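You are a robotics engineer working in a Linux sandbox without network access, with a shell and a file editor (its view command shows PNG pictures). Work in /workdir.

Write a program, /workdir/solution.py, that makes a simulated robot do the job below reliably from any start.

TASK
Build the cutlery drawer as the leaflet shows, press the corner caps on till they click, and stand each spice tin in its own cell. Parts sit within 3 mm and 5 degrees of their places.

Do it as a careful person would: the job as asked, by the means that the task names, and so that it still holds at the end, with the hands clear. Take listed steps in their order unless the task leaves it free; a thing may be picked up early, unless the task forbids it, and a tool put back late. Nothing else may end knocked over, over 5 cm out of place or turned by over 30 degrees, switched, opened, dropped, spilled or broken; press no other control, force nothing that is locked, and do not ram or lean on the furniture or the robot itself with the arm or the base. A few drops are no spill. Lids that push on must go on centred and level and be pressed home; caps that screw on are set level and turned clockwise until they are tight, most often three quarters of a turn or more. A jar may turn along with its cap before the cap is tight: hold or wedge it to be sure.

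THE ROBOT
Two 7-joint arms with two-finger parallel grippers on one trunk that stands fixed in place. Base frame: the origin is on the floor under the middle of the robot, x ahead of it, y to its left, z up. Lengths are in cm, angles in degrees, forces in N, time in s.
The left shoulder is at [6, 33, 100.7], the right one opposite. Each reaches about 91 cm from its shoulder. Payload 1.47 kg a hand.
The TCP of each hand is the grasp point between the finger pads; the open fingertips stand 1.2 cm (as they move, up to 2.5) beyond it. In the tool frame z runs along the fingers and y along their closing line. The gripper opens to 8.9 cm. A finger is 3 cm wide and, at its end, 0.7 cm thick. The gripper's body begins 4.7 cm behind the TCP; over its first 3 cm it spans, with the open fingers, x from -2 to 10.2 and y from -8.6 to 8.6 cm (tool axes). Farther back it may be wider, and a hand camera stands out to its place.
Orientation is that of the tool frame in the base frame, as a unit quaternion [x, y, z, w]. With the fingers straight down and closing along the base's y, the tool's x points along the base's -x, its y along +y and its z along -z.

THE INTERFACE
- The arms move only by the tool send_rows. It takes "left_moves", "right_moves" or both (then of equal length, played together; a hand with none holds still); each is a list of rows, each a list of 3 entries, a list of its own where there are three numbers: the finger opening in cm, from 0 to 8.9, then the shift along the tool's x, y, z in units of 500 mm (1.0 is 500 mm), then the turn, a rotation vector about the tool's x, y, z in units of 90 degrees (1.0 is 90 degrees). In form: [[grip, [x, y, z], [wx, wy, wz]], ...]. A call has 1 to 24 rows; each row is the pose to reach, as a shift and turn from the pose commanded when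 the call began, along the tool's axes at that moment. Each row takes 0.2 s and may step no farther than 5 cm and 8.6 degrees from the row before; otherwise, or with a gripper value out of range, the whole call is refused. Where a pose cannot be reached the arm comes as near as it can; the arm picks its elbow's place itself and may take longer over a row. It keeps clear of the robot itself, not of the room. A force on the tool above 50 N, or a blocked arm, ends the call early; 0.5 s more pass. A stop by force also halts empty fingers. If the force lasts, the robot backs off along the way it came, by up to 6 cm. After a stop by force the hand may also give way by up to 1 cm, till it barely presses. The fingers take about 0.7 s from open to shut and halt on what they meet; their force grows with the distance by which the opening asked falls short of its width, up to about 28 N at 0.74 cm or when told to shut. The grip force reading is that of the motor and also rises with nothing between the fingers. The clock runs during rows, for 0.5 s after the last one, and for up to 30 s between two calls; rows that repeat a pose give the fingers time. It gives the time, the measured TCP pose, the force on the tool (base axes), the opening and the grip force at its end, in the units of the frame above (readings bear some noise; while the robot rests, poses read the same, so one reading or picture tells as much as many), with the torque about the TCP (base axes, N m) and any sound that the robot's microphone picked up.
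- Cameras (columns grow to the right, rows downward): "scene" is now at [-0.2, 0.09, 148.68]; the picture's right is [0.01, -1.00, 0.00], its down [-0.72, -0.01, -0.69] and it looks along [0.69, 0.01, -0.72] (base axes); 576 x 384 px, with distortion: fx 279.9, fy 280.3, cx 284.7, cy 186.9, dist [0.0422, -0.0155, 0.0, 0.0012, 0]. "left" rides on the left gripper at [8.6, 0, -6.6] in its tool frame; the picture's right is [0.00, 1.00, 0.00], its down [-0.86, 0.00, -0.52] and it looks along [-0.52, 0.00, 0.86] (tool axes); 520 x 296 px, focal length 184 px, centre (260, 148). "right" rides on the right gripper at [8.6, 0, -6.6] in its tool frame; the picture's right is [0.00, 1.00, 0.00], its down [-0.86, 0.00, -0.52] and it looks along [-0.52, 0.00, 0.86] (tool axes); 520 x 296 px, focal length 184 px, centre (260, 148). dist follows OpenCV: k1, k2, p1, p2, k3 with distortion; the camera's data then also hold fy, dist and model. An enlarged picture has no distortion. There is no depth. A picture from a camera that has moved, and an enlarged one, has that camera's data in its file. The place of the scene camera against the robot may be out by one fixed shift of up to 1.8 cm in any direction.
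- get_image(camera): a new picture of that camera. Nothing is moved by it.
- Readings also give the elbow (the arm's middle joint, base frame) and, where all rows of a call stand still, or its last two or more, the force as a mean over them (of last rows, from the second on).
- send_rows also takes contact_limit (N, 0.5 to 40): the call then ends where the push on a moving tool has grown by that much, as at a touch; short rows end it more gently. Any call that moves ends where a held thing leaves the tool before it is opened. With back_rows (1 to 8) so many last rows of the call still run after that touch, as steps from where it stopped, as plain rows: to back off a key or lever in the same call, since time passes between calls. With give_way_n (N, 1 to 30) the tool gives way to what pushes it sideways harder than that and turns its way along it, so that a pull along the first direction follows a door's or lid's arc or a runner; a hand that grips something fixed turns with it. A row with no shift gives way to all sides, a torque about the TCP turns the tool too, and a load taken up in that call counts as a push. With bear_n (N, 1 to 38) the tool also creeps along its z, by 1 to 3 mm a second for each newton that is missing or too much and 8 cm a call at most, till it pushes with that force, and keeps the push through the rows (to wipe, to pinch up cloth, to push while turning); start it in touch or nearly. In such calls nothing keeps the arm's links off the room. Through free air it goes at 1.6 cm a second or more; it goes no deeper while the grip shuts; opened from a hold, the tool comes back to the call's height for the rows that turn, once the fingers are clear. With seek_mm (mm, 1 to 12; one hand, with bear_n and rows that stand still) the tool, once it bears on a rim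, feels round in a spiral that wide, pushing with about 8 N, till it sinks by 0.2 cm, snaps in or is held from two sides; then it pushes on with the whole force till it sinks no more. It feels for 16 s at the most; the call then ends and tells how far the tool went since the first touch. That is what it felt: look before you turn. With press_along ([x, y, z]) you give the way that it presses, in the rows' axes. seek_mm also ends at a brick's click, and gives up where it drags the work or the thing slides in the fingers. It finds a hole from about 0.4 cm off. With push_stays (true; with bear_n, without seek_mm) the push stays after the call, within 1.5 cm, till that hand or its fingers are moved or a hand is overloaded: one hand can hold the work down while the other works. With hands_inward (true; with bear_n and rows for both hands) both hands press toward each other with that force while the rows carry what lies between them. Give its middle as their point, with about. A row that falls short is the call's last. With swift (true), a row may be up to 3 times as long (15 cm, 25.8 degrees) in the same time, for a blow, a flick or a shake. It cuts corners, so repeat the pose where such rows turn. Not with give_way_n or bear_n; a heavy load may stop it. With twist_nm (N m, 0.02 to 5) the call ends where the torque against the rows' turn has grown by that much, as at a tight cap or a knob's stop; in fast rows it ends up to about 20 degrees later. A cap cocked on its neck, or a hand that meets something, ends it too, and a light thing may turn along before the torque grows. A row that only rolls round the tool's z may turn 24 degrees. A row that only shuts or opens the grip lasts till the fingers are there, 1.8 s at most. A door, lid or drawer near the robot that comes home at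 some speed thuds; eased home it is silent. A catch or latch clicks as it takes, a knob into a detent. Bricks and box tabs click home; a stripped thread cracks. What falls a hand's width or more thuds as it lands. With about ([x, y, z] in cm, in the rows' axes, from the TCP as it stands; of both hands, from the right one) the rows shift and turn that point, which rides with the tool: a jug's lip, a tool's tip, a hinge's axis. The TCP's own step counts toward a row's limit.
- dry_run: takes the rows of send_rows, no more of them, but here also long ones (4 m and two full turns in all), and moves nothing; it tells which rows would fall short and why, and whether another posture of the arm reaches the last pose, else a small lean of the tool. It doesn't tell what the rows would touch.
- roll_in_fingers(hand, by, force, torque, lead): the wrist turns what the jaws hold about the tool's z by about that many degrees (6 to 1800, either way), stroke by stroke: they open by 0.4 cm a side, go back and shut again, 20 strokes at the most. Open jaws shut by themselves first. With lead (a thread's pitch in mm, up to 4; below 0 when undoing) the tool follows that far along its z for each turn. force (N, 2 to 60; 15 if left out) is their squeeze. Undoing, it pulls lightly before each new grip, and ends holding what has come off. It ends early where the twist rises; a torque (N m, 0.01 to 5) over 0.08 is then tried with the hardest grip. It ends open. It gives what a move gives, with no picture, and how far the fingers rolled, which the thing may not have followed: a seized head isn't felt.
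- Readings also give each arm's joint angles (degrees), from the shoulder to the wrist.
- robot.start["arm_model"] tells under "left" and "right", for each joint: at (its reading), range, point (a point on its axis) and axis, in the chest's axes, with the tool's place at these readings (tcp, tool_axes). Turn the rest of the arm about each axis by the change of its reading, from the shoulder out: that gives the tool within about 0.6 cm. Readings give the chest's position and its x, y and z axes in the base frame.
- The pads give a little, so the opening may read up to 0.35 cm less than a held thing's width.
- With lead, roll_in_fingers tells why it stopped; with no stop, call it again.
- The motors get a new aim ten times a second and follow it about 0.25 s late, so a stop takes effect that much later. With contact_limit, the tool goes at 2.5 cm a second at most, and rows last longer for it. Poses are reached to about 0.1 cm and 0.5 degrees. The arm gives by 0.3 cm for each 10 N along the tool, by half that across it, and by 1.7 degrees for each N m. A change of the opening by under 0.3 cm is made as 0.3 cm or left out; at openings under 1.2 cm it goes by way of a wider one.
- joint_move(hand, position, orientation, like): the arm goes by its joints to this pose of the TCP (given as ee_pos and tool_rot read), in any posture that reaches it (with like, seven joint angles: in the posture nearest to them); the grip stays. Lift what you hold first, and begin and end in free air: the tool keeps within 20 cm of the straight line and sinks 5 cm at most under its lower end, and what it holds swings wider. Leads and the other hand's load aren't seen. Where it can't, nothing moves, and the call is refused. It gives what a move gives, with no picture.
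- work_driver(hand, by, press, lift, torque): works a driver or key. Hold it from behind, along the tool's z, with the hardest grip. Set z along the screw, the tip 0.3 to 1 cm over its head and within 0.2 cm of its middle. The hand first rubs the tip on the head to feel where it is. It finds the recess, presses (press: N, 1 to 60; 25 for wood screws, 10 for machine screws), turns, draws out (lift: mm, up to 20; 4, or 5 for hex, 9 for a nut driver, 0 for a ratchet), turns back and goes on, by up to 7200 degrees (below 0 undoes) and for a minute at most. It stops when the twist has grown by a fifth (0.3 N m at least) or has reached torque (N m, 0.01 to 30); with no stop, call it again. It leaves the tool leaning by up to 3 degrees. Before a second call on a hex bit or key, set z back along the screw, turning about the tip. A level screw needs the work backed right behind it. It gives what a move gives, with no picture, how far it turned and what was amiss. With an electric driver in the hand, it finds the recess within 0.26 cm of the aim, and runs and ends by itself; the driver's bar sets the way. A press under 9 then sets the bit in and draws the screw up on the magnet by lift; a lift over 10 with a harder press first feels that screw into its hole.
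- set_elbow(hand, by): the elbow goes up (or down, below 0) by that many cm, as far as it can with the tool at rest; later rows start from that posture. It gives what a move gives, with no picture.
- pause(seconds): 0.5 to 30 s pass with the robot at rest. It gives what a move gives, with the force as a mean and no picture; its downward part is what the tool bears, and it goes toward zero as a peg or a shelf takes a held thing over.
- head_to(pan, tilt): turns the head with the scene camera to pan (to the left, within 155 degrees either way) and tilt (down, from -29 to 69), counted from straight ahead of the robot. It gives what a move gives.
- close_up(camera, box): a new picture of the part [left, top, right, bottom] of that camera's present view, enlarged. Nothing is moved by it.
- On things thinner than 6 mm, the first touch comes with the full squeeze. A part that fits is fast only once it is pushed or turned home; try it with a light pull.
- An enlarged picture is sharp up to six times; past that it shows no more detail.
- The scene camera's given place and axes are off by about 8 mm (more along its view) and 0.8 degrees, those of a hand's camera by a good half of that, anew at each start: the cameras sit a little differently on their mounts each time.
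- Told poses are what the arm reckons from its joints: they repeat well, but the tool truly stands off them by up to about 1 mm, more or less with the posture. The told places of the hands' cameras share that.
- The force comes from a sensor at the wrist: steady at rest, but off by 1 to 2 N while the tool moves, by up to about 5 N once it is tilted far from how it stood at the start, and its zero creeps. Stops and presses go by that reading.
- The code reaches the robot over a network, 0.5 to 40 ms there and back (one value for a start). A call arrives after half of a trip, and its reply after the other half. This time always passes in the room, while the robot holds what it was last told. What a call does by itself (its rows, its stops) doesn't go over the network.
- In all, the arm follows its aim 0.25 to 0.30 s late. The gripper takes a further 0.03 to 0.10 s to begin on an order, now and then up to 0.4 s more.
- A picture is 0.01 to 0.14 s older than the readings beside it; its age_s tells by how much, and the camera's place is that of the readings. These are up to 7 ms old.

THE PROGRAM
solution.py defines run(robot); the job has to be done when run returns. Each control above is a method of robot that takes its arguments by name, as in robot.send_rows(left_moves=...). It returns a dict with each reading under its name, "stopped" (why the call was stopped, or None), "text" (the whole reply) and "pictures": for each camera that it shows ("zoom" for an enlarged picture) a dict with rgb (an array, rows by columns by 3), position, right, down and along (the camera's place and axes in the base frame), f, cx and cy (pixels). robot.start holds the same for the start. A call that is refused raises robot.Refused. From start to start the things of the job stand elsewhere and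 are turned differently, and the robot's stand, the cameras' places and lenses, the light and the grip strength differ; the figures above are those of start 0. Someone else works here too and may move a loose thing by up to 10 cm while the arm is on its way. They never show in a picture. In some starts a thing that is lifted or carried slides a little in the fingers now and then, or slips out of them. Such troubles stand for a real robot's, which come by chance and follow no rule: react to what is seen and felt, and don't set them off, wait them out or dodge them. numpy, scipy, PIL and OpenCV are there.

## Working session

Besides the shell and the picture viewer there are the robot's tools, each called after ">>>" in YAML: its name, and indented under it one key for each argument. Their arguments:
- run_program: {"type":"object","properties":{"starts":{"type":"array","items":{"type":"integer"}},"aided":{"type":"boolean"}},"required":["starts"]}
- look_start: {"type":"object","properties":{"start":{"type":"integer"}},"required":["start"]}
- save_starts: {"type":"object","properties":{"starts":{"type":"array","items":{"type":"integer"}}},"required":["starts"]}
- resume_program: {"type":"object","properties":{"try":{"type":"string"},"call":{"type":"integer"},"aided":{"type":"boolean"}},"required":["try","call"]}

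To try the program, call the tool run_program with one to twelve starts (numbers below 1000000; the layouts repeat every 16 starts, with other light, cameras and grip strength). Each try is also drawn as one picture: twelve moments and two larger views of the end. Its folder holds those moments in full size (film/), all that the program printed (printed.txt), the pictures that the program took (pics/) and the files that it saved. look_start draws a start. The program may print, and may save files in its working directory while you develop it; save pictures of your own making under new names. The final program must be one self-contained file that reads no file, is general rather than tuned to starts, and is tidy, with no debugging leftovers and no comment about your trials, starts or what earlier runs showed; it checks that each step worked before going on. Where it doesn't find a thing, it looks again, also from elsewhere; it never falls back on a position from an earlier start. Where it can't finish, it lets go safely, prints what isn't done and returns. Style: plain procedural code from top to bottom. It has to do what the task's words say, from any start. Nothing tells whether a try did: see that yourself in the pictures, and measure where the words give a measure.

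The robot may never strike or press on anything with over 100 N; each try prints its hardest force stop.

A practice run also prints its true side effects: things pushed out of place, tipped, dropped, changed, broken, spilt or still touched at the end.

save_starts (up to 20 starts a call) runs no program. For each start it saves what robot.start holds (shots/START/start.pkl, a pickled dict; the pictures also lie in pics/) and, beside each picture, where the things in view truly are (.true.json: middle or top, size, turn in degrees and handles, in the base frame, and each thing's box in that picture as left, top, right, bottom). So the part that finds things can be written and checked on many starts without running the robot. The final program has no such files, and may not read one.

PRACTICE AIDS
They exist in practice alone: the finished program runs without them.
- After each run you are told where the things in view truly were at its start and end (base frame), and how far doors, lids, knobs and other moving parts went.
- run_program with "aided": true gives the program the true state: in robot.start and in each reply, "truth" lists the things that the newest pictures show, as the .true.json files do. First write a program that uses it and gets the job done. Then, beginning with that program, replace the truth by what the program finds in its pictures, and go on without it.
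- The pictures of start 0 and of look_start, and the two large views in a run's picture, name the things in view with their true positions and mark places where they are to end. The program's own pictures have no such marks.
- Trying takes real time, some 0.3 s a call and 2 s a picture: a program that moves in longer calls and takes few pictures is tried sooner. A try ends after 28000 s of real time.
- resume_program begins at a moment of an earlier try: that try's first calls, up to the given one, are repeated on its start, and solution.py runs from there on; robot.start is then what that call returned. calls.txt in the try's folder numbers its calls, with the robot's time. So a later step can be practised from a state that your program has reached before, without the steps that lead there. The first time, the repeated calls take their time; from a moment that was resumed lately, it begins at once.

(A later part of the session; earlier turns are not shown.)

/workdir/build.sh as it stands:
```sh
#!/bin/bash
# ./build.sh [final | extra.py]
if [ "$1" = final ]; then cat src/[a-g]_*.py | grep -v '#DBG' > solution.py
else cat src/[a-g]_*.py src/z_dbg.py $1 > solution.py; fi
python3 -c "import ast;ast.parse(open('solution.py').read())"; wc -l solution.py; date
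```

```bash
cd /workdir && cat src/f_rescue.py
```

```text
# ---------------------------------------------------------------- standing up a part that has fallen

RESTS = [twist([0, 0, 0, *turn, 0]) for turn in ((0, 0), (90, 0), (-90, 0), (0, 90), (0, -90), (180, 0))]
HAND_OVER = np.array([61, 0, 22])       # where two hands turn a board over, with its height above the table


def settled(kind, pose):
    """A found pose, set level and on its ground where it very nearly is so."""
    if kind in TIN_YS:
        pose = pose @ frame(yaw=np.degrees(np.arctan2(pose[2, 1], pose[2, 0])))
    if SHAPES[kind]["period"] == 180 and pose[0, 0] < 0:
        pose = pose @ frame(yaw=180)
    turn = Rotation.align_vectors(UP, pose[:3, :3] @ pose[2, :3].round())[0].as_matrix() @ pose[:3, :3]
    level = poses_from(kind, centre_of(kind, pose), turn[None])
    level = raised(level[0], -heights_over(relief_of(obstacles(), -0.4), level, kind)[0])
    return level if abs(moved(level - pose, SHAPES[kind]["skin"])).max() < 0.38 else pose


def stands(thing):
    """Whether a part stands upright; a board has to stand in a rack."""
    if thing["kind"] in BOARDS:
        return any(np.all(abs(difference(slot, thing["pose"])) < [5, 0.5, 0.3, 8, 1, 3]) for slot in state["racks"])
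    return thing["pose"][2, 2] > 0.998


@lru_cache
def all_grasps(kind):
    """For each way to turn the tool to a part: its grasps and their costs, which are low where
    the pads cover much of the part near its middle."""
    form, groups = SHAPES[kind], []
    middle, surface = form["size"] * UP / 2, box_points(form["boxes"], 0.3)
    for turn in [cube @ twist([0, 0, 0, 0, tilt, 0])[:3, :3] for cube in CUBE_TURNS for tilt in range(0, 90, 15)]:
        axis, costs, grips = abs(turn[:, 1]).argmax(), [], []
        if form["size"][axis] > WIDE_OPEN - 0.8:
            continue
        face = ((surface[surface[:, axis] > surface[:, axis].max() - 0.01] - middle) @ turn)[:, ::2]
        for aside in [0, *np.outer([0.6, 1.2, 2, 3, 4.5, 6, 8, 10], [1, -1]).flat]:
            strip = face[abs(face[:, 0] - aside) < 1.4]
            for depth in (0.55, 1, 1.5, 2, 2.6, 3.2)[2 * (kind in TIN_YS):] * (len(strip) > 7):
                tip = strip[:, 1].min() + depth
                patch = strip[strip[:, 1] < tip]
                costs.append(90 / len(patch) + np.linalg.norm(patch.mean(axis=0)) + abs(patch[:, 0].mean() - aside))
                point = middle + turn @ [aside, 0, tip - fingertip(form["size"][axis])]
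                grips.append(np.vstack([np.c_[turn, point], [0, 0, 0, 1]]))
        groups.append((np.array(costs), np.array(grips)))
    return groups


def resting(kind, rest):
    """A part's pose when it lies on a face, over the origin."""
    x, y, _ = centre_of(kind, rest)
    return frame(-x, -y, -moved(rest, SHAPES[kind]["skin"])[:, 2].min()) @ rest


def free_grasps(kind, pose, end, solids):
    """For each way to turn the tool, the best grasp that has room at a pose and, at the end, stays above z = 0."""
    round_fingers, round_body = relief_of(solids, 0.125), relief_of([*solids, (pose, SHAPES[kind]["boxes"])], 0.5)
    found = []
    for costs, grips in all_grasps(kind):
        downward = -(pose @ grips[0])[2, 2], -(end @ grips[0])[2, 2]
        if min(downward) < 0.4:
            continue
        width = grip_width(kind, grips[0])
        gripper = np.vstack([gripper_points(width + 0.8), gripper_points(width)[gripper_points(width)[:, 2] > 1]])
        turned, shifts = gripper @ grips[0, :3, :3].T, grips[:, None, :3, 3]
        points = moved(pose, turned + shifts)
        below = np.where(gripper[:, 2] > -4.6, ground(round_fingers, points), ground(round_body, points))
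        room = np.minimum(points[..., 2] - below, moved(end, turned + shifts)[..., 2]).min(axis=1)
        costs = costs + 100 * (room < 0.2)
        if costs.min() < 14:
            found.append((costs.min() + 10 * (2 - sum(downward)), grips[costs.argmin()]))
    return found


def free_spots(kind, near):
    """Spots on the drawer floor and on the table beside it, those with the most room round them first."""
    relief, spots = relief_of(obstacles(), 0), []
    inside = [state["drawer"] @ frame(x, y, FLOOR_TOP) for x in (-4, 1) for y in (-6, 0, 6)]
    outside = [frame(x, y * side, state["table"]) for x in (59, 64, 69, 74) for y in (41, 45, 49) for side in (1, -1)]
    for poses in (inside, outside):
        rooms = CELL * cv2.distanceTransform(np.uint8(relief < poses[0][2, 3] + 0.2), cv2.DIST_L2, 5)
        spots += [(np.linalg.norm(pose[:3, 3] - near) / 6 - min(room, 10), pose) for pose in poses
                  for room in [ground(rooms, pose[:3, 3])] if room > SHAPES[kind]["size"].max() / 2 + 2]
    return [pose for _, pose in sorted(spots, key=first)[:14]]


def free_slots(kind):
    return [place for slot in state["racks"] if not any(overlap(thing, slot) for thing in state["loose"])
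            for place in same_places(kind, frame(*slot[:3, 3]))]


def landings(kind, pose, rest, solids):
    """Lists of targets at which a part rests so, with the costs of what then remains to stand it up."""
    def turned(spot, rest):
        return [spot @ frame(yaw=yaw) @ resting(kind, rest) for yaw in range(0, 360, 30)]

    upright, following = rest[2, 2] > 0.5, RESTS[int(rest[2, 2] < -0.5)]
    if kind not in BOARDS:
        onward = free_grasps(kind, raised(resting(kind, rest), state["table"]), resting(kind, following), [])
        for spot in free_spots(kind, pose[:3, 3]):
            ends = [(20 * (rest[2, 2] < -0.5), end) for end in turned(spot, following)]
            yield [(0 if upright else best_grip(kind, target, ends, solids, onward)[0], target)
                   for target in turned(spot, rest)]
    elif abs(rest[2, 0]) < 0.5:
        turns = np.array([(frame(yaw=yaw) @ rest)[:3, :3] for yaw in (90, -90)])
        yield free_slots(kind) * int(upright) + [(25, air) for air in poses_from(kind, hand_over()[:3, 3], turns)]


def hand_over():
    return raised(frame(*HAND_OVER), state["table"])


def plan_move(kind, pose, solids):
    """How to move a part one step nearer to standing free: (cost, hand, grasp, target)."""
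    best = np.inf, None, None, None
    body = gripper_points(0)[gripper_points(0)[:, 2] > -13]
    for rest in RESTS:
        aloft = kind in BOARDS and rest is not RESTS[0]
        grips = [(cost, grip) for cost, grip in free_grasps(kind, pose, raised(resting(kind, rest), 20 * aloft), solids)
                 if not aloft or abs(moved(grip, body)[:, 0]).max() < SHAPES[kind]["size"][0] / 2 + 1.5]
        for targets in landings(kind, pose, rest, solids) if grips else ():
            best = min(best, best_grip(kind, pose, targets, solids, grips), key=first)
            if best[0] < (22 if rest is RESTS[0] else 45):
                return best
    return best


def turn_over(hand, pose):
    """The other hand takes the held board by its end and rolls it upright. Then this hand takes it
    anew from above and stands it in a rack."""
    helper, kind = OTHER[hand], state["held"][hand]["kind"]
    level = tool_pose(centre_of(kind, pose), 0, 0, 90 * SIDE[hand])
    level = level @ frame(z=3.3 - SHAPES[kind]["size"][0] / 2 - fingertip(grip_width(kind)))
    lean = round(np.degrees(np.arctan2(pose[:3, 2] @ np.cross(UP, level[:3, 2]), pose[2, 2])))
    start = 0 if abs(lean) == 90 else -np.copysign(90, lean or -level[2, 1])
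    rolls = [frame(yaw=start + lean * share) for share in np.linspace(0, 1, 26)]
    state["opening"][helper] = 3.5
    move(helper, level @ frame(z=-8))
    move(helper, by_way_of=[level @ frame(z=-8, yaw=yaw) for yaw in np.linspace(0, start, 13)], rest=3)
    shut_on(helper, kind, pose, inverse(pose) @ level @ rolls[0])
    release(hand)
    move(hand, raised(aim(hand), 4))
    move(helper, by_way_of=[aim(helper) @ inverse(rolls[0]) @ roll for roll in rolls], rest=3)
    pose = level @ frame(yaw=lean) @ inverse(level) @ pose
    grips = [grasp(kind, heading, 0, 0, 2.9) for heading in (0, 180)]
    _, grip, slot = min(((strain(hand, slot @ grip) + min(strain(hand, pose @ grip), 50), grip, slot)
                         for grip in grips for _, slot in free_slots(kind)), key=first)
    state["opening"][hand] = 3.0
    move(hand, raised(pose @ grip, 5), rest=3)
    shut_on(hand, kind, pose, grip)
    part_with(helper)
    set_opening(helper, 3.5)
    move(helper, aim(helper) @ frame(z=-8), pace=2)
    park(helper)
    put_down(hand, slot)


def touch(point, solids):
    """Sets closed fingertips on a point from above. Tells the hand, and its load before the touch."""
    options = []
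    for heading, tilt, roll in product(range(-90, 91, 30), range(10, 61, 10), (0, 20, -20)):
        pose = tool_pose(point, heading + yaw_of(state["drawer"]), tilt, roll) @ frame(1.2, 0, -fingertip(0))
        cost = (tilt + abs(roll)) / 4 + 60 * max(0, 0.5 - clearance(pose, 0, solids))
        options += [(cost + strain(hand, pose), hand, pose) for hand in SIDE]
    cost, hand, pose = min(options, key=first)
    if cost == np.inf:
        raise Setback("it is out of reach")
    travel(hand, raised(pose, 4), 0)
    trim(hand, raised(pose, 1.2), contact_limit=6)
    free = load(hand)
    glide(hand, raised(aim(hand), -2.5), pace=0.2, contact_limit=4)
    return hand, free


def draw_out(kind, pose):
    """Bears on a part with the fingertips and draws it a little way, to where a grip has room."""
    skin, centre, solids = moved(pose, SHAPES[kind]["skin"]), centre_of(kind, pose), obstacles()
    slim = relief_of(solids, -0.25)

    def drawback(shift):
        way = np.array([frame(*shift * share) @ pose for share in np.linspace(0, 1, 7)])
        gaps = heights_over(slim, way, kind)
        if gaps.min() < min(gaps[0], 0) - 0.25 or shift[0] < min(0, WORK_AREA[0][0] + 4 - centre[0]):
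            return 100 + np.linalg.norm(shift) - np.sign(shift[0])
        return min([25] + [cost for cost, _ in free_grasps(kind, way[-1], way[-1], solids)]) + np.linalg.norm(shift)

    along = pose[:3, abs(pose[2, :3]).argmin()] * (1 - UP)
    shifts = [moved(frame(yaw=yaw), length * along) for yaw in range(0, 360, 45) for length in (2.5, 5.5)]
    shift = min(shifts, key=lambda shift: drawback(shift) + 3 * state["dice"].random())
    hand, _ = touch(max(skin, key=lambda point: point[2] - 0.3 * np.linalg.norm((point - centre)[:2])), solids)
    dbg("draw_out", hand, shift)  #DBG
    glide(hand, raised(aim(hand), -0.3), frame(*shift[:2], -0.3) @ aim(hand), pace=0.4, contact_limit=18)
    move(hand, raised(aim(hand), 4), pace=1.5)


def rearrange(kind, pose):
    """One step toward having a part stand free. Where no square grip has room, one that turns the part or
    brushes its neighbours is tried; failing that, the part is drawn into the open."""
    for skew, brush in [(0, 0)] + [(20, 0), (-20, 0)] * (kind not in BOARDS) + [(0, 0.25)]:
        assumed = poses_from(kind, centre_of(kind, pose), (frame(yaw=skew) @ pose)[None, :3, :3])[0]
        solids = [(solid, boxes + brush * np.array([1, -1, 1, -1, 0, 0])) for solid, boxes in obstacles()]
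        cost, hand, grip, target = plan_move(kind, assumed, solids)
        if cost < np.inf:
            break
    else:
        return draw_out(kind, pose)
    goal = assumed @ grip
    dbg("MOVE", kind, skew, brush, cost, hand, "w", grip_width(kind, grip), goal[:3, 3], tool_angles(goal), "->", target[:3, 3], "up", target[2, :3], tool_angles(target @ grip))  #DBG
    openings = np.minimum(grip_width(kind, grip) + np.array([2, 1.4, 0.8]), WIDE_OPEN)
    opening = max(openings, key=lambda opening: min(clearance(goal, opening, obstacles()), 0.2) - opening / 100 * (brush > 0))
    way = UP - goal[:3, 1] * goal[2, 1]
    travel(hand, frame(*6 * way / np.linalg.norm(way)) @ goal, opening)
    shut_on(hand, kind, assumed, grip)
    move(hand, raised(aim(hand), 3), pace=1.0)
    if target[2, 3] < state["table"] + 10:
        return put_down(hand, target)
    carry(hand, tool_for(hand, target))
    trim(hand, tool_for(hand, target))
    return turn_over(hand, target)
```

```bash
cd /workdir && cat src/f_steps.py src/g_run.py src/z_dbg.py xdrop.py x.py mkplans.py lg.sh
```

```text
# ---------------------------------------------------------------- the leaflet's steps

DRAWER_X, DRAWER_YAW = 64.8, 9


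def get_ready():
    """Brings both hands to their sides with the cameras ahead, and finds the drawer floor with each."""
    for hand in SIDE:
        now = hand_pose(hand)
        shift = [48, 40 * SIDE[hand], 106] - now[:3, 3]
        follow({hand: [frame(*(shift * s)) @ now for s in np.linspace(0, 1, int(np.linalg.norm(shift) / 4) + 2)]})
    for hand in SIDE:
        go_home(hand)
    state["drawer"] = find_floor("left")
    state["table"] = state["drawer"][2, 3]
    calibrate("left", state["drawer"])
    seen_from_left = state["drawer"]
    calibrate("right", seen_from_left)
    if not is_near(seen_from_left, state["drawer"], 0.5, 0.8):
        raise Setback("the two cameras disagree about the drawer floor")


def draw_floor_near():
    """Slides the floor by its two front pegs to where both arms reach its back, midway between the racks."""
    grips = {hand: tool_pose([-PEG_X, PEG_Y * side, FLOOR_TOP + 3.1], 0, 0) for hand, side in SIDE.items()}
    for hand in SIDE:
        park(hand)
    for hand in SIDE:
        state["opening"][hand] = 3.0
        move(hand, at_cruise(state["drawer"] @ grips[hand]), raised(state["drawer"] @ grips[hand], 5), rest=3)
    track_drawer("right", [take_picture("right")])
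    start = state["drawer"]
    middle = np.mean([min((pose[1, 3] for pose in slots(hand)), key=abs) for hand in SIDE])
    shift = np.array([min(0, DRAWER_X - start[0, 3]), middle - start[1, 3]])
    for hand in SIDE:
        trim(hand, start @ grips[hand], contact_limit=6)
    for hand in SIDE:
        set_opening(hand, 0)
    way = [frame(*shift * s) @ start @ frame(yaw=(DRAWER_YAW - yaw_of(start)) * s) for s in np.linspace(0, 1, 20)]
    if all(abs(reading(hand, "opening") - 0.75) < 0.3 for hand in SIDE):
        follow({hand: [pose @ grips[hand] for pose in way] for hand in SIDE}, contact_limit=20)
    left, right = (hand_pose(hand)[:2, 3] for hand in SIDE)
    yaw = np.degrees(np.arctan2(*(left - right)[::-1])) - 90
    state["drawer"] = frame(*(left + right) / 2, state["table"], yaw) @ frame(PEG_X)
    for hand in SIDE:
        set_opening(hand, 3.0)
        move(hand, at_cruise(aim(hand)))
    view_drawer("right")
    if not is_near(way[-1], state["drawer"], 1.2, 3):
        raise Setback("the floor did not follow the hands")


def view_drawer(hand):
    """Looks down on the drawer and finds it again, also where it has been moved."""
    picture = look_down(hand, *state["drawer"][:2, 3] - [1, 0], 32, yaw_of(state["drawer"]))
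    places = search(picture, "floor", state["table"], yaw_of(state["drawer"]) + np.arange(-30, 31, 2),
                    state["drawer"][:2, 3], 14, 1, cell=0.4)
    guesses = [pose @ frame(x, y) for _, pose in places for x in (0, -1.5, 1.5) for y in (0, -1.5, 1.5)]
    track_drawer(hand, [picture], guesses)


def leaflet():
    """The leaflet's steps in their order: a name, the kind of part and its place on the drawer floor."""
    def corners(kind, z):
        return [(f"{name} {kind}", kind, frame(sx * PEG_X, sy * PEG_Y, z, yaw))
                for name, (sx, sy, yaw) in CORNERS.items()]

    return (corners("post", FLOOR_TOP)
            + [("back wall", "long wall", frame(PEG_X, 0, FLOOR_TOP, -90)),
               ("front wall", "long wall", frame(-PEG_X, 0, FLOOR_TOP, -90)),
               ("right wall", "short wall", frame(0, -PEG_Y, FLOOR_TOP)),
               ("left wall", "short wall", frame(0, PEG_Y, FLOOR_TOP))]
            + corners("cap", FLOOR_TOP + POST_HEIGHT)
            + [("cross rail", "rail", frame(RAIL_X, 0, FLOOR_TOP, 90))]
            + [(f"{name} divider", "divider", frame(0, y, FLOOR_TOP))
               for name, y in zip(("left", "middle", "right"), DIVIDER_YS)]
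            + [(f"{kind} tin", kind, frame((RAIL_X + PEG_X) / 2, y, FLOOR_TOP)) for kind, y in TIN_YS.items()])


def choose(kind, place):
    """The loose part of a kind that is handiest for a place, freshly seen with its neighbours; None if there is none."""
    finder, kinds = next((hand, kinds) for hand, kinds in STORES if kind in kinds)
    state["last seen"] = np.array([70, 40 * SIDE[finder], state["table"]])
    survey(finder, kinds, {kind: 1})
    thing = min(loose(kind), key=lambda thing: plan(thing, place)[0], default=None)
    if thing is None or kind in BOARDS:
        return thing
    spot = state["last seen"] = thing["pose"][:3, 3]
    found = [other for other in scan(finder, kinds, *spot[:2], 12.5) if other["kind"] == kind]
    return min(found, key=lambda other: np.linalg.norm(other["pose"][:3, 3] - spot), default=None)


def fetch(kind, place):
    """Takes a part with a grip that serves for its place; where need be it is first searched for, stood up or
    passed on. Tells the hand, or None where the part has fallen into its place, and the place as turned to suit."""
    thing = choose(kind, place) if state["last seen"] is None else None
    for moves in range(8):
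        if thing is None:
            thing = {"kind": kind, "pose": settled(kind, find_stray(kind, known=moves > 0))}
        take_on(thing)
        for _, turned in same_places(kind, place):
            if is_near(state["drawer"] @ turned, thing["pose"], 0.32, 9):
                return None, turned
        cost, hand, grip, target, final = plan(thing, place) if stands(thing) else (np.inf, *[None] * 4)
        if cost == np.inf:
            rearrange(kind, thing["pose"])
            thing = None
            continue
        dbg("plan", kind, show(thing["pose"]), cost, hand, grip[:3, 3], tool_angles(thing["pose"] @ grip), tool_angles(target @ grip), final)  #DBG
        pick(hand, thing, grip)
        if final:
            return hand, inverse(state["drawer"]) @ target
        put_down(hand, target)
        thing = {"kind": kind, "pose": target}
    raise Setback(f"no grip serves for the {kind}")


def board_route(hand, lookout):
    """The poses on a board's way. It crosses a side wall aslant, so that it cannot fall into the gap
    beside it, and is turned over the middle of the drawer."""
    drawer, side = state["drawer"], np.sign(aim(hand)[1, 3])
    yaw = np.copysign(30, wrapped(yaw_of(lookout) - yaw_of(drawer)) - 10)
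    crossing = [tool_for(hand, drawer @ frame(0, side * (PEG_Y + beyond), 8, yaw)) for beyond in (6, -3)]
    middle = frame(np.clip(0, *drawer[0, 3] - lookout[0, 3] + [-5, 2])) @ lookout
    return crossing * (state["held"][hand]["kind"] in OAK) + [middle]


def line_up(hand, place, height):
    """Carries the held part over its place, measures both there and brings it to a height over it."""
    kind, target = state["held"][hand]["kind"], state["drawer"] @ place
    lookout = raised(tool_for(hand, target), height + (3 if kind in BOARDS else 1))
    if kind in ("post", "cap"):
        axes = frame(yaw=yaw_of(lookout))[:3, :3]
        lookout[:3, 3] += axes @ (np.sign((state["drawer"] - target)[:3, 3] @ axes) * [2.5, 5, 0])
    carry(hand, *board_route(hand, lookout) if kind in BOARDS else [], lookout)
    check_hold(hand)
    ahead = moved(target, [SHAPES[kind]["outline"][:, 0].max() * (kind in BOARDS), 0, height - 1])
    track_drawer(hand, [take_picture(hand), take_picture(hand, ahead, 4.0)])
    target = state["drawer"] @ place
    move(hand, raised(tool_for(hand, target), height + 0.7))
    trim(hand, raised(tool_for(hand, target), height))
    dbg("lined up", difference(raised(target, height), hand_pose(hand) @ state["held"][hand]["pose"]))  #DBG
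    return target


def locate(hand, name, kind, place):
    """How far a part in the drawer is off its place."""
    slack = (0.15, 0.1, 0.05, 0.1, 0.1, 0.3) if kind in BOARDS else (0.2, 0.2, 0.1, 0.1, 0.1, 6)
    pose, share = measure(hand, kind, state["drawer"] @ place, 0.3, slack, drawer_solids(name))
    dbg("locate", name, difference(state["drawer"] @ place, pose), share)  #DBG
    if share < 0.6 or not is_near(state["drawer"] @ place, pose, 0.4, 10):
        raise Setback("it is not seen in its place")
    return difference(state["drawer"] @ place, pose)


def load(hand):
    return np.r_[reading(hand, "wrist_force"), reading(hand, "wrist_torque")]


def ease_down(hand, target, heights):
    """Steps the held part down, finely round the heights at which it has to enter a gap. It yields to
    a push from the side; where it bears on a rim, it is swept to and fro till it drops in."""
    free, kind = load(hand), state["held"][hand]["kind"]
    fine = [height + step for height in heights for step in (0.05, -0.15, -0.35, -0.55)]
    coarse = [level for level in np.arange(0.6, heights[0] + 0.7, 0.6 if kind in BOARDS else 2.0)
              if min(abs(level - np.array(fine))) > 0.25]
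    sweeps = 0
    for level in sorted(fine + coarse, reverse=True):
        if level < 0.45:
            return
        lower(hand, target, level, pace=0.6, contact_limit=15, rest=2)
        for attempt in range(4):
            felt = load(hand) - free
            far_end = felt[3:] @ aim(hand)[:3, 1] * (kind in BOARDS)
            dbg("   ease", gap_to(hand, target), felt[:3] @ target[:3, :3], felt[3:] @ target[:3, :3], (hand_pose(hand) - tool_for(hand, target))[:2, 3] @ target[:2, :2], attempt)  #DBG
            if felt[2] < 2.5 and (felt[2] < 0.5 or abs(far_end) < 0.12):
                break
            sweeps += 1
            if attempt == 3 or sweeps > 6 + 2 * len(heights):
                raise Setback("it does not go in")
            centre = frame(*0.1 * np.sign(felt[:2]) * (abs(felt[:2]) > 0.3 * felt[2] + 0.05)) @ aim(hand)
            away = -np.sign(far_end) if abs(far_end) > 0.03 * felt[2] else (-1) ** sweeps
            sweep(hand, centre, away, 0.35 + 0.1 * attempt)
        if abs(felt[:2]).max() > 1.5:
            move(hand, frame(*0.1 * np.sign(felt[:2]) * (abs(felt[:2]) > 1.5)) @ aim(hand))


ENTRY_HEIGHTS = {"post": [PEG_HEIGHT - 0.3], "cap": [STUD_TOP - POST_HEIGHT],
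                 "long wall": [POST_HEIGHT], "short wall": [POST_HEIGHT], "rail": [WALL_HEIGHT, 1.9],
                 "divider": [WALL_HEIGHT, 2.9, 1.9], **dict.fromkeys(TIN_YS, [WALL_HEIGHT])}


def clicked():
    return any("snap" in sound or "click" in sound for sound in state["heard"])


def press(hand, free):
    """Pushes down harder and harder, yielding to the sides, till a click is heard; then eases off."""
    start = aim(hand)
    for _ in range(15):
        felt = load(hand) - free
        dbg("   press", reading(hand, "ee_pos"), felt)  #DBG
        if clicked() or felt[2] > 37 or glide(hand, frame(*felt[:2] / 20, -0.45) @ aim(hand), rest=1):
            break
    glide(hand, start, pace=1.0)


def press_cap(pose):
    hand, free = touch(moved(pose, [0, 0, SHAPES["cap"]["height"]]), obstacles())
    state["heard"] = []
    press(hand, free)
    move(hand, raised(aim(hand), 3), rest=3)
    return hand


def insert(hand, place):
    kind = state["held"][hand]["kind"]
    target = line_up(hand, place, ENTRY_HEIGHTS[kind][0] + (1.3 if "wall" in kind else 0.7))
    free = load(hand)
    state["heard"] = []
    ease_down(hand, target, ENTRY_HEIGHTS[kind])
    if set_down(hand, target, 6) > 0.5:
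        check_hold(hand)
        if gap_to(hand, target) > 0.5:
            raise Setback("it does not go all the way down")
    if kind == "cap":
        press(hand, free)
    release(hand)


def fit_part(name, kind, place):
    hand, place = fetch(kind, place)
    if hand:
        insert(hand, place)
    if kind == "cap" and not (hand and clicked()):
        hand = press_cap(state["drawer"] @ place)
    if hand:
        set_opening(hand, grip_width(kind) + 2.4)
        try:
            locate(hand, name, kind, place)
        except Setback:
            view_drawer(hand)
            locate(hand, name, kind, place)
    state["built"][name] = {"kind": kind, "pose": place}
    state["last seen"], state["blocked"] = None, []


def square_corner(corner):
    """A post has some play on its peg; where it has turned, a pinch on its cap sets it square."""
    name = f"{corner} cap"
    place, width = state["built"][name]["pose"], grip_width("cap")
    pose, solids = state["drawer"] @ place, drawer_solids(name, f"{corner} post")
    cost, hand, grip, _ = best_grip("cap", pose, [(0, pose)], solids, grasps("cap"))
    if cost == np.inf:
        raise Setback("no grip reaches it")
    dbg("square", corner, cost, hand, tool_angles(pose @ grip))  #DBG
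    travel(hand, raised(pose @ grip, 4.5), width + 2.4)
    for _ in range(4):
        track_drawer(hand, [take_picture(hand)])
        if abs(locate(hand, name, "cap", place)[5]) < 2:
            return
        set_opening(hand, width + 0.8)
        trim(hand, state["drawer"] @ place @ grip, contact_limit=6)
        set_opening(hand, 0)
        set_opening(hand, width + 0.8)
        move(hand, raised(aim(hand), 4.5), pace=1.5)
        set_opening(hand, width + 2.4)
    raise Setback("it does not stay square")


def recover():
    """Frees both hands after a setback and looks where the drawer is. A held part goes back to
    where it was taken from; failing that, it is lowered where it is."""
    for hand in SIDE:
        if hand in state["held"] and not still_holds(hand):
            part_with(hand)
            dbg("DROPPED", state["last seen"])  #DBG
        if "origin" in state["held"].get(hand, {}):
            origin = state["held"][hand].pop("origin")
            glide(hand, at_cruise(aim(hand)), pace=1.5)
            untangle(hand)
            put_down(hand, origin)
        if hand in state["held"]:
            glide(hand, raised(aim(hand), state["table"] - aim(hand)[2, 3]), pace=0.5, contact_limit=5)
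            release(hand)
        if "table" in state:
            glide(hand, at_cruise(aim(hand)), pace=1.5)
    if len(state["table as seen"]) == 2:
        view_drawer(min(SIDE, key=lambda hand: abs(hand_pose(hand)[1, 3])))


def achieve(name, action, *arguments):
    """Does a step, and after a setback does it again. Tells whether it worked."""
    for attempt in range(10):
        try:
            if attempt:
                recover()
            dbg_state(name)  #DBG
            action(*arguments)
            return True
        except Setback as trouble:
            print(f"{name}: {trouble}"[:90])
            dbg("SETBACK", name, trouble)  #DBG
    return False


def find_parts():
    for hand, kinds in STORES:
        survey(hand, kinds, {kind: sum(step[1] == kind for step in leaflet()) for kind in kinds})
    state["racks"] = [thing["pose"] for thing in state["loose"] if thing["kind"] in BOARDS]
    if not all(slots(hand) for hand in SIDE):
        raise Setback("a rack of boards was not found")


def finish():
    if state["held"]:
        recover()
    for hand in SIDE:
        park(hand)


def run(robot):
    state.clear()
    state.update({"robot": robot, "reading": dict(robot.start), "lens": robot.start.get("pictures"),
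                  "opening": dict.fromkeys(SIDE, WIDE_OPEN), "mount": dict.fromkeys(SIDE, CAMERA_MOUNT),
                  "table as seen": {}, "held": {}, "loose": [], "racks": [], "heard": [], "last seen": None, "blocked": [],
                  "dice": np.random.default_rng(0), "built": {"floor": {"kind": "floor", "pose": frame()}}})
    state["aim"] = {hand: hand_pose(hand) for hand in SIDE}
    steps = [("finding the floor", get_ready), ("finding the parts", find_parts), ("drawing the floor near", draw_floor_near)]
    steps += [(name, fit_part, name, kind, place) for name, kind, place in leaflet()]
    steps += [(f"squaring the {corner} corner", square_corner, corner) for corner in CORNERS]
    steps = dbg_resume(steps)  #DBG
    while steps and achieve(*steps[0]):
        steps.pop(0)
    achieve("clearing the hands", finish)
    print("Not done: " + ", ".join(step[0] for step in steps) if steps else "The drawer is built and filled.")

import pickle, time, os, traceback
np.set_printoptions(suppress=True, precision=2, linewidth=250)
_D = {"n": 0, "k": 0, "out": open("out.txt", "w")}
def dbg(*a):
    _D["out"].write("[%d %.0fs] " % (_D["n"], state["reading"]["time_s"]) + " ".join("%.2f" % x if isinstance(x, (float, np.floating)) else str(x) for x in a) + "\n"); _D["out"].flush()
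def show(T):
    lean = np.degrees(np.arccos(min(1, T[2, 2])))
    return "(%.2f %.2f %.2f y%.1f%s)" % (*T[:3, 3], yaw_of(T), " lean%.1f" % lean if lean > .3 else "")
_KNOWN = ("time_s", "left_", "right_", "chest", "head", "left joints", "right joints", "truth", "taken")
def dbg_call(control, arguments, reply):
    _D["n"] += 1
    if control in ("send_rows", "joint_move", "pause"):
        extra = [l for l in reply["text"].split("\n") if not l.startswith(_KNOWN)]
        if extra: dbg("   !", control, extra)
        if control == "joint_move": dbg("joint_move", arguments["hand"], reply[arguments["hand"] + "_joint angles"])
def dbg_aim(h, n):
    r = state["reading"]
    dbg("      >", h, n, reading(h, "ee_pos"), tool_angles(hand_pose(h)), "e", reading(h, "ee_pos") - aim(h)[:3, 3], tool_angles(hand_pose(h)) - tool_angles(aim(h)), r[h + "_opening"], r[h + "_wrist_force"], r[h + "_wrist_torque"], reading(h, "joint angles").round().astype(int))
    with open("aims.txt", "a") as f: print(h, *aim(h)[:3].ravel(), *hand_pose(h)[:3].ravel(), *r[h + "_wrist_force"], file=f)
def dbg_fit(kind, pictures, form, guess, pose, share, shares, solids):
    _D["k"] += 1
    dbg("   fit#%d" % _D["k"], kind, show(pose), "d", difference(guess, pose), float(share), np.array(shares))
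    ims = []
    for p in pictures:
        im = np.ascontiguousarray(p["rgb"].astype(np.uint8)[..., ::-1]); P = moved(pose, form["edges"][:, :3])
        for u, v in project(p, P[in_sight(p, P, [(pose, form["boxes"]), *solids])]):
            cv2.circle(im, (int(round(u)), int(round(v))), 1, (255, 0, 255), -1)
        cv2.putText(im, "%d %s %.2f" % (_D["k"], kind, share), (4, 14), 0, .5, (0, 0, 255)); ims.append(im)
    cv2.imwrite("fit%03d.jpg" % _D["k"], np.hstack(ims))
    with open("fit%03d.pkl" % _D["k"], "wb") as f:
        pickle.dump((kind, [dict(p, rgb=cv2.imencode(".jpg", p["rgb"].astype(np.uint8), [1, 97])[1]) for p in pictures], form, guess, pose, solids), f)
def dbg_state(tag=""):
    dbg("STATE saved", tag)
    pickle.dump({k: v for k, v in state.items() if k not in ("robot", "reading")} | {"arm_model": state["reading"]["arm_model"]}, open("state%d.pkl" % _D["n"], "wb"))

RESUME = None
def dbg_resume(steps):
    if not RESUME: return steps
    old = pickle.load(open("/workdir/runs/%s/state%d.pkl" % RESUME, "rb")); _D["n"] = RESUME[1]
    state["reading"]["arm_model"] = old.pop("arm_model"); state.update(old)
    return [s for s in steps[3:] if s[0] not in state["built"]][:STEPS]
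STEPS = 99
def dbg_leaflet():
    z = call("close_up", camera="scene", box=[180, 40, 396, 184])["pictures"]["zoom"]
    cv2.imwrite("leaflet.png", np.asarray(z["rgb"], np.uint8)[..., ::-1])
def dbg_stray(tag, kind, views, pose):
    _D["k"] += 1
    m, l = merit_of(pose[None], kind, views, FINE); size = SHAPES[kind]["size"].sum(); c = centre_of(kind, pose)
    alt = np.sort(merit_of(look_alikes(kind, pose), kind, views, MARKED)[0])[::-1] / size
    T = [t for t in state["reading"].get("truth") or [] if kind.split()[0] in t["name"]]
    T = min(T, key=lambda t: np.linalg.norm(c - t["centre"]), default=None)
    dbg("STRAY#%d" % _D["k"], tag, kind, c, "up", pose[2, :3], "yaw %.0f" % yaw_of(pose), "m", m[0] / size, "share", m[0] / max(l[0], 1), alt[[0, 1, -1]], T and (c - T["centre"], T["tilt"]))
    ims = []
    for p in views[:4]:
        im = np.ascontiguousarray(p["rgb"].astype(np.uint8)[..., ::-1])
        mm, s, n1, n2 = edge_pieces(kind, MARKED); eye = moved(inverse(pose), p["camera"][:3, 3])
        for u, v in project(p, moved(pose, mm.T[(((eye - mm.T) * n1.T).sum(1) > 0) != (((eye - mm.T) * n2.T).sum(1) > 0)])):
            cv2.circle(im, (int(round(u)), int(round(v))), 1 if p["f"] > 250 or kind in BOARDS else 0, (255, 0, 255), -1)
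        u = int(np.clip(project(p, c)[0], 150, 370)); ims.append(im[:, u - 150:u + 150])
    cv2.imwrite("fit%03d.jpg" % _D["k"], np.hstack(ims))
    with open("stray%03d.pkl" % _D["k"], "wb") as f:
        pickle.dump((tag, kind, [dict({k: v for k, v in p.items() if k not in ("merits", "depth")}, rgb=p["rgb"].astype(np.uint8)) for p in views], pose, T,
                     {k: v for k, v in state.items() if k not in ("robot", "reading", "lens")}, state["reading"]["arm_model"]), f)

_move = move
_DROP = {"at": None}
class Dropped(Exception): pass
def move(hand, *goals, **options):
    way = options.get("by_way_of")
    if way and _DROP["at"] is not None:
        path = list(way) + line(way[-1], goals[-1], 3.5)
        k = int(_DROP["at"] * len(path)); _DROP["at"] = None
        b = max(0, k - 18)
        if b: follow({hand: path[:b]})
        w = state["held"][hand]["width"]; path = path + path[-1:] * 6
        rows = []
        for i in range(b, k + 5):
            s = difference(aim(hand), path[i]); rows.append([0 if i < k else min(8.9, w + 0.6), list(s[:3] / 50), list(s[3:] / 90)])
        call("send_rows", **{hand + "_moves": rows}); state["aim"][hand] = path[k + 4]
        dbg("INJECT", state["held"][hand]["kind"], show(path[k + 2] @ state["held"][hand]["pose"]))
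        set_opening(hand, 0)
        raise Setback("the held thing left the tool")
    return _move(hand, *goals, **options)

_move = move
_DROP = {"at": None}
class Dropped(Exception): pass
def move(hand, *goals, **options):
    way = options.get("by_way_of")
    if way and _DROP["at"] is not None:
        path = list(way) + line(way[-1], goals[-1], 3.5)
        k = int(_DROP["at"] * len(path)); _DROP["at"] = None
        b = max(0, k - 18)
        if b: follow({hand: path[:b]})
        w = state["held"][hand]["width"]; path = path + path[-1:] * 6
        rows = []
        for i in range(b, k + 5):
            s = difference(aim(hand), path[i]); rows.append([0 if i < k else min(8.9, w + 0.6), list(s[:3] / 50), list(s[3:] / 90)])
        call("send_rows", **{hand + "_moves": rows}); state["aim"][hand] = path[k + 4]
        dbg("INJECT", state["held"][hand]["kind"], show(path[k + 2] @ state["held"][hand]["pose"]))
        set_opening(hand, 0)
        raise Setback("the held thing left the tool")
    return _move(hand, *goals, **options)
def collect(name, kind, place, rng):
    hand, place = fetch(kind, place)
    _DROP["at"] = rng.uniform(0, 0.9)
    try: line_up(hand, place, ENTRY_HEIGHTS[kind][0] + 0.7)
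    except Setback: pass
    del state["held"][hand]
    x, y = hand_pose(hand)[:2, 3]; hand = "left" if y > 0 else "right"
    state["hints"] = []
    pics, truth = [], []
    for dx, dy in ((-8, 0), (0, 10), (6, 0), (0, -10)):
        pics.append(look_down(hand, x + dx, y + dy, 31)); truth.append(state["reading"].get("truth"))
        pics.append(take_picture(hand, [x, y, state["table"]], 12))
    pickle.dump((kind, hand, (x, y), [dict(p, rgb=p["rgb"].astype(np.uint8)) for p in pics], truth, {k: v for k, v in state.items() if k not in ("robot", "reading")}, state["reading"]["arm_model"]), open("drop%d.pkl" % _D["n"], "wb"))
def dbg_resume(steps):
    key = tuple(np.round(state["reading"]["left_ee_pos"], 2)); rng = np.random.default_rng(int(abs(sum(key)) * 100))
    plan_ = pickle.load(open("/workdir/plans.pkl", "rb")); mode = plan_[min(plan_, key=lambda k: np.abs(np.subtract(k, key)).sum())]
    out = steps[:3]
    for m, (name, kind, place) in zip(mode.replace(" ", ""), leaflet()):
        if m == "b": out.append((name, fit_part, name, kind, place))
        if m == "d": out.append((name, collect, name, kind, place, rng))
    return out
import pickle,sys,numpy as np
P=eval(sys.argv[1])
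pickle.dump({tuple(np.round(pickle.load(open(f'shots/{s}/start.pkl','rb'))['left_ee_pos'],2)):m for s,m in P.items()},open('plans.pkl','wb'))
#!/bin/bash
# lg.sh RUN [from to] : short log, or full log between call numbers
f=$(ls -d runs/$1* | head -1)/out.txt
if [ -z "$2" ]; then grep -v ' > \|colour\|candidate\|fit#\|STATE\|changed by as much\|scan \| ease \|joint_move' $f | cut -c1-200
else awk -v a=$2 -v b=$3 '{n=substr($1,2)+0; if(n>=a&&n<=b)print}' $f | grep -v colour | sed 's/the force on the tool changed by as much as was asked; the commanded pose now lies on the row.s line, as far along as the tool got/TOUCH/; s/  */ /g' | cut -c1-220; fi
```

```bash
cd /workdir && ./build.sh && python3 -c "import solution"
```

```text
1855 solution.py
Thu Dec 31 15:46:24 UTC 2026
```

>>> run_program:
  starts: [0,2,5,6,7,8,9,10,11,12,13,14]
  aided: true

```text
start 0: the program crashed; ended at 74 s after 50 calls; force stops 0; side effects: none; picture: runs/024_start0/film.png
truly, at the start (base frame, cm): drawer floor middle [68.7, -1.2, 76.5], turned -91.0 degrees; corner post middle [59.1, 36.0, 77.4], turned -67.0 degrees; corner post middle [63.7, 38.9, 77.4], turned -88.0 degrees; corner post middle [70.5, 38.6, 77.4], turned -84.0 degrees; corner post middle [90.9, 38.1, 77.4], turned -55.0 degrees; long drawer wall middle [69.5, 20.2, 77.4], turned 0.0 degrees; short drawer wall middle [69.5, 28.2, 77.4], turned 0.0 degrees; long drawer wall middle [69.5, 24.2, 77.4], turned 0.0 degrees; short drawer wall middle [69.5, 32.2, 77.4], turned 0.0 degrees; oak cross rail middle [69.5, -22.2, 77.4], turned 0.0 degrees; oak divider middle [69.5, -26.2, 77.4], turned 0.0 degrees; oak divider middle [69.5, -30.2, 77.4], turned 0.0 degrees; oak divider middle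 [69.5, -34.2, 77.4], turned 0.0 degrees; paprika tin middle [74.3, -44.8, 78.0], turned -82.0 degrees; turmeric tin middle [63.7, -47.9, 78.0], turned -92.0 degrees; basil tin middle [82.8, -45.6, 78.0], turned -87.0 degrees
truly, at the end (base frame, cm): drawer floor middle [68.7, -1.2, 76.5], turned -91.0 degrees; corner post middle [59.1, 36.0, 77.4], turned -67.0 degrees; corner post middle [63.7, 38.9, 77.4], turned -88.0 degrees; corner post middle [70.5, 38.6, 77.4], turned -84.0 degrees; corner post middle [90.9, 38.1, 77.4], turned -55.0 degrees; long drawer wall middle [69.5, 20.2, 77.4], turned 0.0 degrees; short drawer wall middle [69.5, 28.2, 77.4], turned 0.0 degrees; long drawer wall middle [69.5, 24.2, 77.4], turned 0.0 degrees; short drawer wall middle [69.5, 32.2, 77.4], turned 0.0 degrees; oak cross rail middle [69.5, -22.2, 77.4], turned 0.0 degrees; oak divider middle [69.5, -26.2, 77.4], turned 0.0 degrees; oak divider middle [69.5, -30.2, 77.4], turned 0.0 degrees; oak divider middle [69.5, -34.2, 77.4], turned 0.0 degrees; paprika tin middle [74.3, -44.8, 78.0], turned -82.0 degrees; turmeric tin middle [63.7, -47.9, 78.0], turned -92.0 degrees; basil tin middle [82.8, -45.6, 78.0], turned -87.0 degrees
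finding the floor: send_rows was refused: row 1 steps farther than a row can; nothing move
finding the floor: send_rows was refused: row 1 steps farther than a row can; nothing move
finding the floor: send_rows was refused: row 1 steps farther than a row can; nothing move
finding the floor: send_rows was refused: row 1 steps farther than a row can; nothing move
finding the floor: send_rows was refused: row 1 steps farther than a row can; nothing move
finding the floor: send_rows was refused: row 1 steps farther than a row can; nothing move
finding the floor: send_rows was refused: row 1 steps farther than a row can; nothing move
finding the floor: send_rows was refused: row 1 steps farther than a row can; nothing move
finding the floor: send_rows was refused: row 1 steps farther than a row can; nothing move
finding the floor: send_rows was refused: row 1 steps farther than a row can; nothing move
Traceback (most recent call last):
  File "solution.py", line 1790, in run
    achieve("clearing the hands", finish)
    ~~~~~~~^^^^^^^^^^^^^^^^^^^^^^^^^^^^^^
  File "solution.py", line 1754, in achieve
    action(*arguments)
    ~~~~~~^^^^^^^^^^^^
  File "solution.py", line 1774, in finish
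    park(hand)
    ~~~~^^^^^^
  File "solution.py", line 534, in park
    move(hand, at_cruise(aim(hand)), tool_pose([60, 46 * SIDE[hand], state["table"] + 25], 0, 15))
               ~~~~~~~~~^^^^^^^^^^^
  File "solution.py", line 486, in at_cruise
    return raised(pose, max(0, state["table"] + CRUISE - lowest))
                               ~~~~~^^^^^^^^^
KeyError: 'table'

start 2: the program crashed; ended at 71 s after 50 calls; force stops 0; side effects: none; picture: runs/024_start2/film.png
truly, at the start (base frame, cm): drawer floor middle [68.3, -1.5, 76.5], turned -90.0 degrees; corner post middle [54.9, 36.2, 77.4], turned -82.0 degrees; corner post middle [61.9, 36.8, 77.4], turned -87.0 degrees; corner post middle [74.8, 37.2, 77.4], turned -84.0 degrees; corner post middle [80.3, 36.8, 77.4], turned -111.0 degrees; long drawer wall middle [69.5, 20.2, 77.4], turned 0.0 degrees; short drawer wall middle [69.5, 28.2, 77.4], turned 0.0 degrees; long drawer wall middle [69.5, 24.2, 77.4], turned 0.0 degrees; short drawer wall middle [69.5, 32.2, 77.4], turned 0.0 degrees; oak cross rail middle [69.5, -22.2, 77.4], turned 0.0 degrees; oak divider middle [69.5, -26.2, 77.4], turned 0.0 degrees; oak divider middle [69.5, -30.2, 77.4], turned 0.0 degrees; oak divider middle [69.5, -34.2, 77.4], turned 0.0 degrees; paprika tin middle [75.2, -41.3, 78.0], turned -94.0 degrees; turmeric tin middle [56.5, -44.5, 78.0], turned -106.0 degrees; basil tin middle [88.3, -36.1, 78.0], turned -73.0 degrees
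truly, at the end (base frame, cm): drawer floor middle [68.3, -1.5, 76.5], turned -90.0 degrees; corner post middle [54.9, 36.2, 77.4], turned -82.0 degrees; corner post middle [61.9, 36.8, 77.4], turned -87.0 degrees; corner post middle [74.8, 37.2, 77.4], turned -84.0 degrees; corner post middle [80.3, 36.8, 77.4], turned -111.0 degrees; long drawer wall middle [69.5, 20.2, 77.4], turned 0.0 degrees; short drawer wall middle [69.5, 28.2, 77.4], turned 0.0 degrees; long drawer wall middle [69.5, 24.2, 77.4], turned 0.0 degrees; short drawer wall middle [69.5, 32.2, 77.4], turned 0.0 degrees; oak cross rail middle [69.5, -22.2, 77.4], turned 0.0 degrees; oak divider middle [69.5, -26.2, 77.4], turned 0.0 degrees; oak divider middle [69.5, -30.2, 77.4], turned 0.0 degrees; oak divider middle [69.5, -34.2, 77.4], turned 0.0 degrees; paprika tin middle [75.2, -41.3, 78.0], turned -94.0 degrees; turmeric tin middle [56.5, -44.5, 78.0], turned -106.0 degrees; basil tin middle [88.3, -36.1, 78.0], turned -73.0 degrees
finding the floor: send_rows was refused: row 1 steps farther than a row can; nothing move
finding the floor: send_rows was refused: row 1 steps farther than a row can; nothing move
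finding the floor: send_rows was refused: row 1 steps farther than a row can; nothing move
finding the floor: send_rows was refused: row 1 steps farther than a row can; nothing move
finding the floor: send_rows was refused: row 1 steps farther than a row can; nothing move
finding the floor: send_rows was refused: row 1 steps farther than a row can; nothing move
finding the floor: send_rows was refused: row 1 steps farther than a row can; nothing move
finding the floor: send_rows was refused: row 1 steps farther than a row can; nothing move
finding the floor: send_rows was refused: row 1 steps farther than a row can; nothing move
finding the floor: send_rows was refused: row 1 steps farther than a row can; nothing move
Traceback (most recent call last):
  File "solution.py", line 1790, in run
    achieve("clearing the hands", finish)
    ~~~~~~~^^^^^^^^^^^^^^^^^^^^^^^^^^^^^^
  File "solution.py", line 1754, in achieve
    action(*arguments)
    ~~~~~~^^^^^^^^^^^^
  File "solution.py", line 1774, in finish
    park(hand)
    ~~~~^^^^^^
  File "solution.py", line 534, in park
    move(hand, at_cruise(aim(hand)), tool_pose([60, 46 * SIDE[hand], state["table"] + 25], 0, 15))
               ~~~~~~~~~^^^^^^^^^^^
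  File "solution.py", line 486, in at_cruise
    return raised(pose, max(0, state["table"] + CRUISE - lowest))
                               ~~~~~^^^^^^^^^
KeyError: 'table'

start 5: the program crashed; ended at 70 s after 50 calls; force stops 0; side effects: none; picture: runs/024_start5/film.png
truly, at the start (base frame, cm): drawer floor middle [69.4, -0.5, 76.5], turned -87.0 degrees; corner post middle [53.5, 35.6, 77.4], turned -76.0 degrees; corner post middle [60.5, 37.8, 77.4], turned -97.0 degrees; corner post middle [65.7, 37.6, 77.4], turned -115.0 degrees; corner post middle [87.9, 35.9, 77.4], turned -78.0 degrees; long drawer wall middle [69.5, 20.2, 77.4], turned 0.0 degrees; short drawer wall middle [69.5, 28.2, 77.4], turned 0.0 degrees; long drawer wall middle [69.5, 24.2, 77.4], turned 0.0 degrees; short drawer wall middle [69.5, 32.2, 77.4], turned 0.0 degrees; oak cross rail middle [69.5, -22.2, 77.4], turned 0.0 degrees; oak divider middle [69.5, -26.2, 77.4], turned 0.0 degrees; oak divider middle [69.5, -30.2, 77.4], turned 0.0 degrees; oak divider middle [69.5, -34.2, 77.4], turned 0.0 degrees; paprika tin middle [74.5, -44.6, 78.0], turned -88.0 degrees; turmeric tin middle [53.7, -43.5, 78.0], turned -87.0 degrees; basil tin middle [89.8, -33.6, 78.0], turned -102.0 degrees
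truly, at the end (base frame, cm): drawer floor middle [69.4, -0.5, 76.5], turned -87.0 degrees; corner post middle [53.5, 35.6, 77.4], turned -76.0 degrees; corner post middle [60.5, 37.8, 77.4], turned -97.0 degrees; corner post middle [65.7, 37.6, 77.4], turned -115.0 degrees; corner post middle [87.9, 35.9, 77.4], turned -78.0 degrees; long drawer wall middle [69.5, 20.2, 77.4], turned 0.0 degrees; short drawer wall middle [69.5, 28.2, 77.4], turned 0.0 degrees; long drawer wall middle [69.5, 24.2, 77.4], turned 0.0 degrees; short drawer wall middle [69.5, 32.2, 77.4], turned 0.0 degrees; oak cross rail middle [69.5, -22.2, 77.4], turned 0.0 degrees; oak divider middle [69.5, -26.2, 77.4], turned 0.0 degrees; oak divider middle [69.5, -30.2, 77.4], turned 0.0 degrees; oak divider middle [69.5, -34.2, 77.4], turned 0.0 degrees; paprika tin middle [74.5, -44.6, 78.0], turned -88.0 degrees; turmeric tin middle [53.7, -43.5, 78.0], turned -87.0 degrees; basil tin middle [89.8, -33.6, 78.0], turned -102.0 degrees
finding the floor: send_rows was refused: row 1 steps farther than a row can; nothing move
finding the floor: send_rows was refused: row 1 steps farther than a row can; nothing move
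finding the floor: send_rows was refused: row 1 steps farther than a row can; nothing move
finding the floor: send_rows was refused: row 1 steps farther than a row can; nothing move
finding the floor: send_rows was refused: row 1 steps farther than a row can; nothing move
finding the floor: send_rows was refused: row 1 steps farther than a row can; nothing move
finding the floor: send_rows was refused: row 1 steps farther than a row can; nothing move
finding the floor: send_rows was refused: row 1 steps farther than a row can; nothing move
finding the floor: send_rows was refused: row 1 steps farther than a row can; nothing move
finding the floor: send_rows was refused: row 1 steps farther than a row can; nothing move
Traceback (most recent call last):
  File "solution.py", line 1790, in run
    achieve("clearing the hands", finish)
    ~~~~~~~^^^^^^^^^^^^^^^^^^^^^^^^^^^^^^
  File "solution.py", line 1754, in achieve
    action(*arguments)
    ~~~~~~^^^^^^^^^^^^
  File "solution.py", line 1774, in finish
    park(hand)
    ~~~~^^^^^^
  File "solution.py", line 534, in park
    move(hand, at_cruise(aim(hand)), tool_pose([60, 46 * SIDE[hand], state["table"] + 25], 0, 15))
               ~~~~~~~~~^^^^^^^^^^^
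  File "solution.py", line 486, in at_cruise
    return raised(pose, max(0, state["table"] + CRUISE - lowest))
                               ~~~~~^^^^^^^^^
KeyError: 'table'

start 6: the program crashed; ended at 76 s after 50 calls; force stops 0; side effects: none; picture: runs/024_start6/film.png
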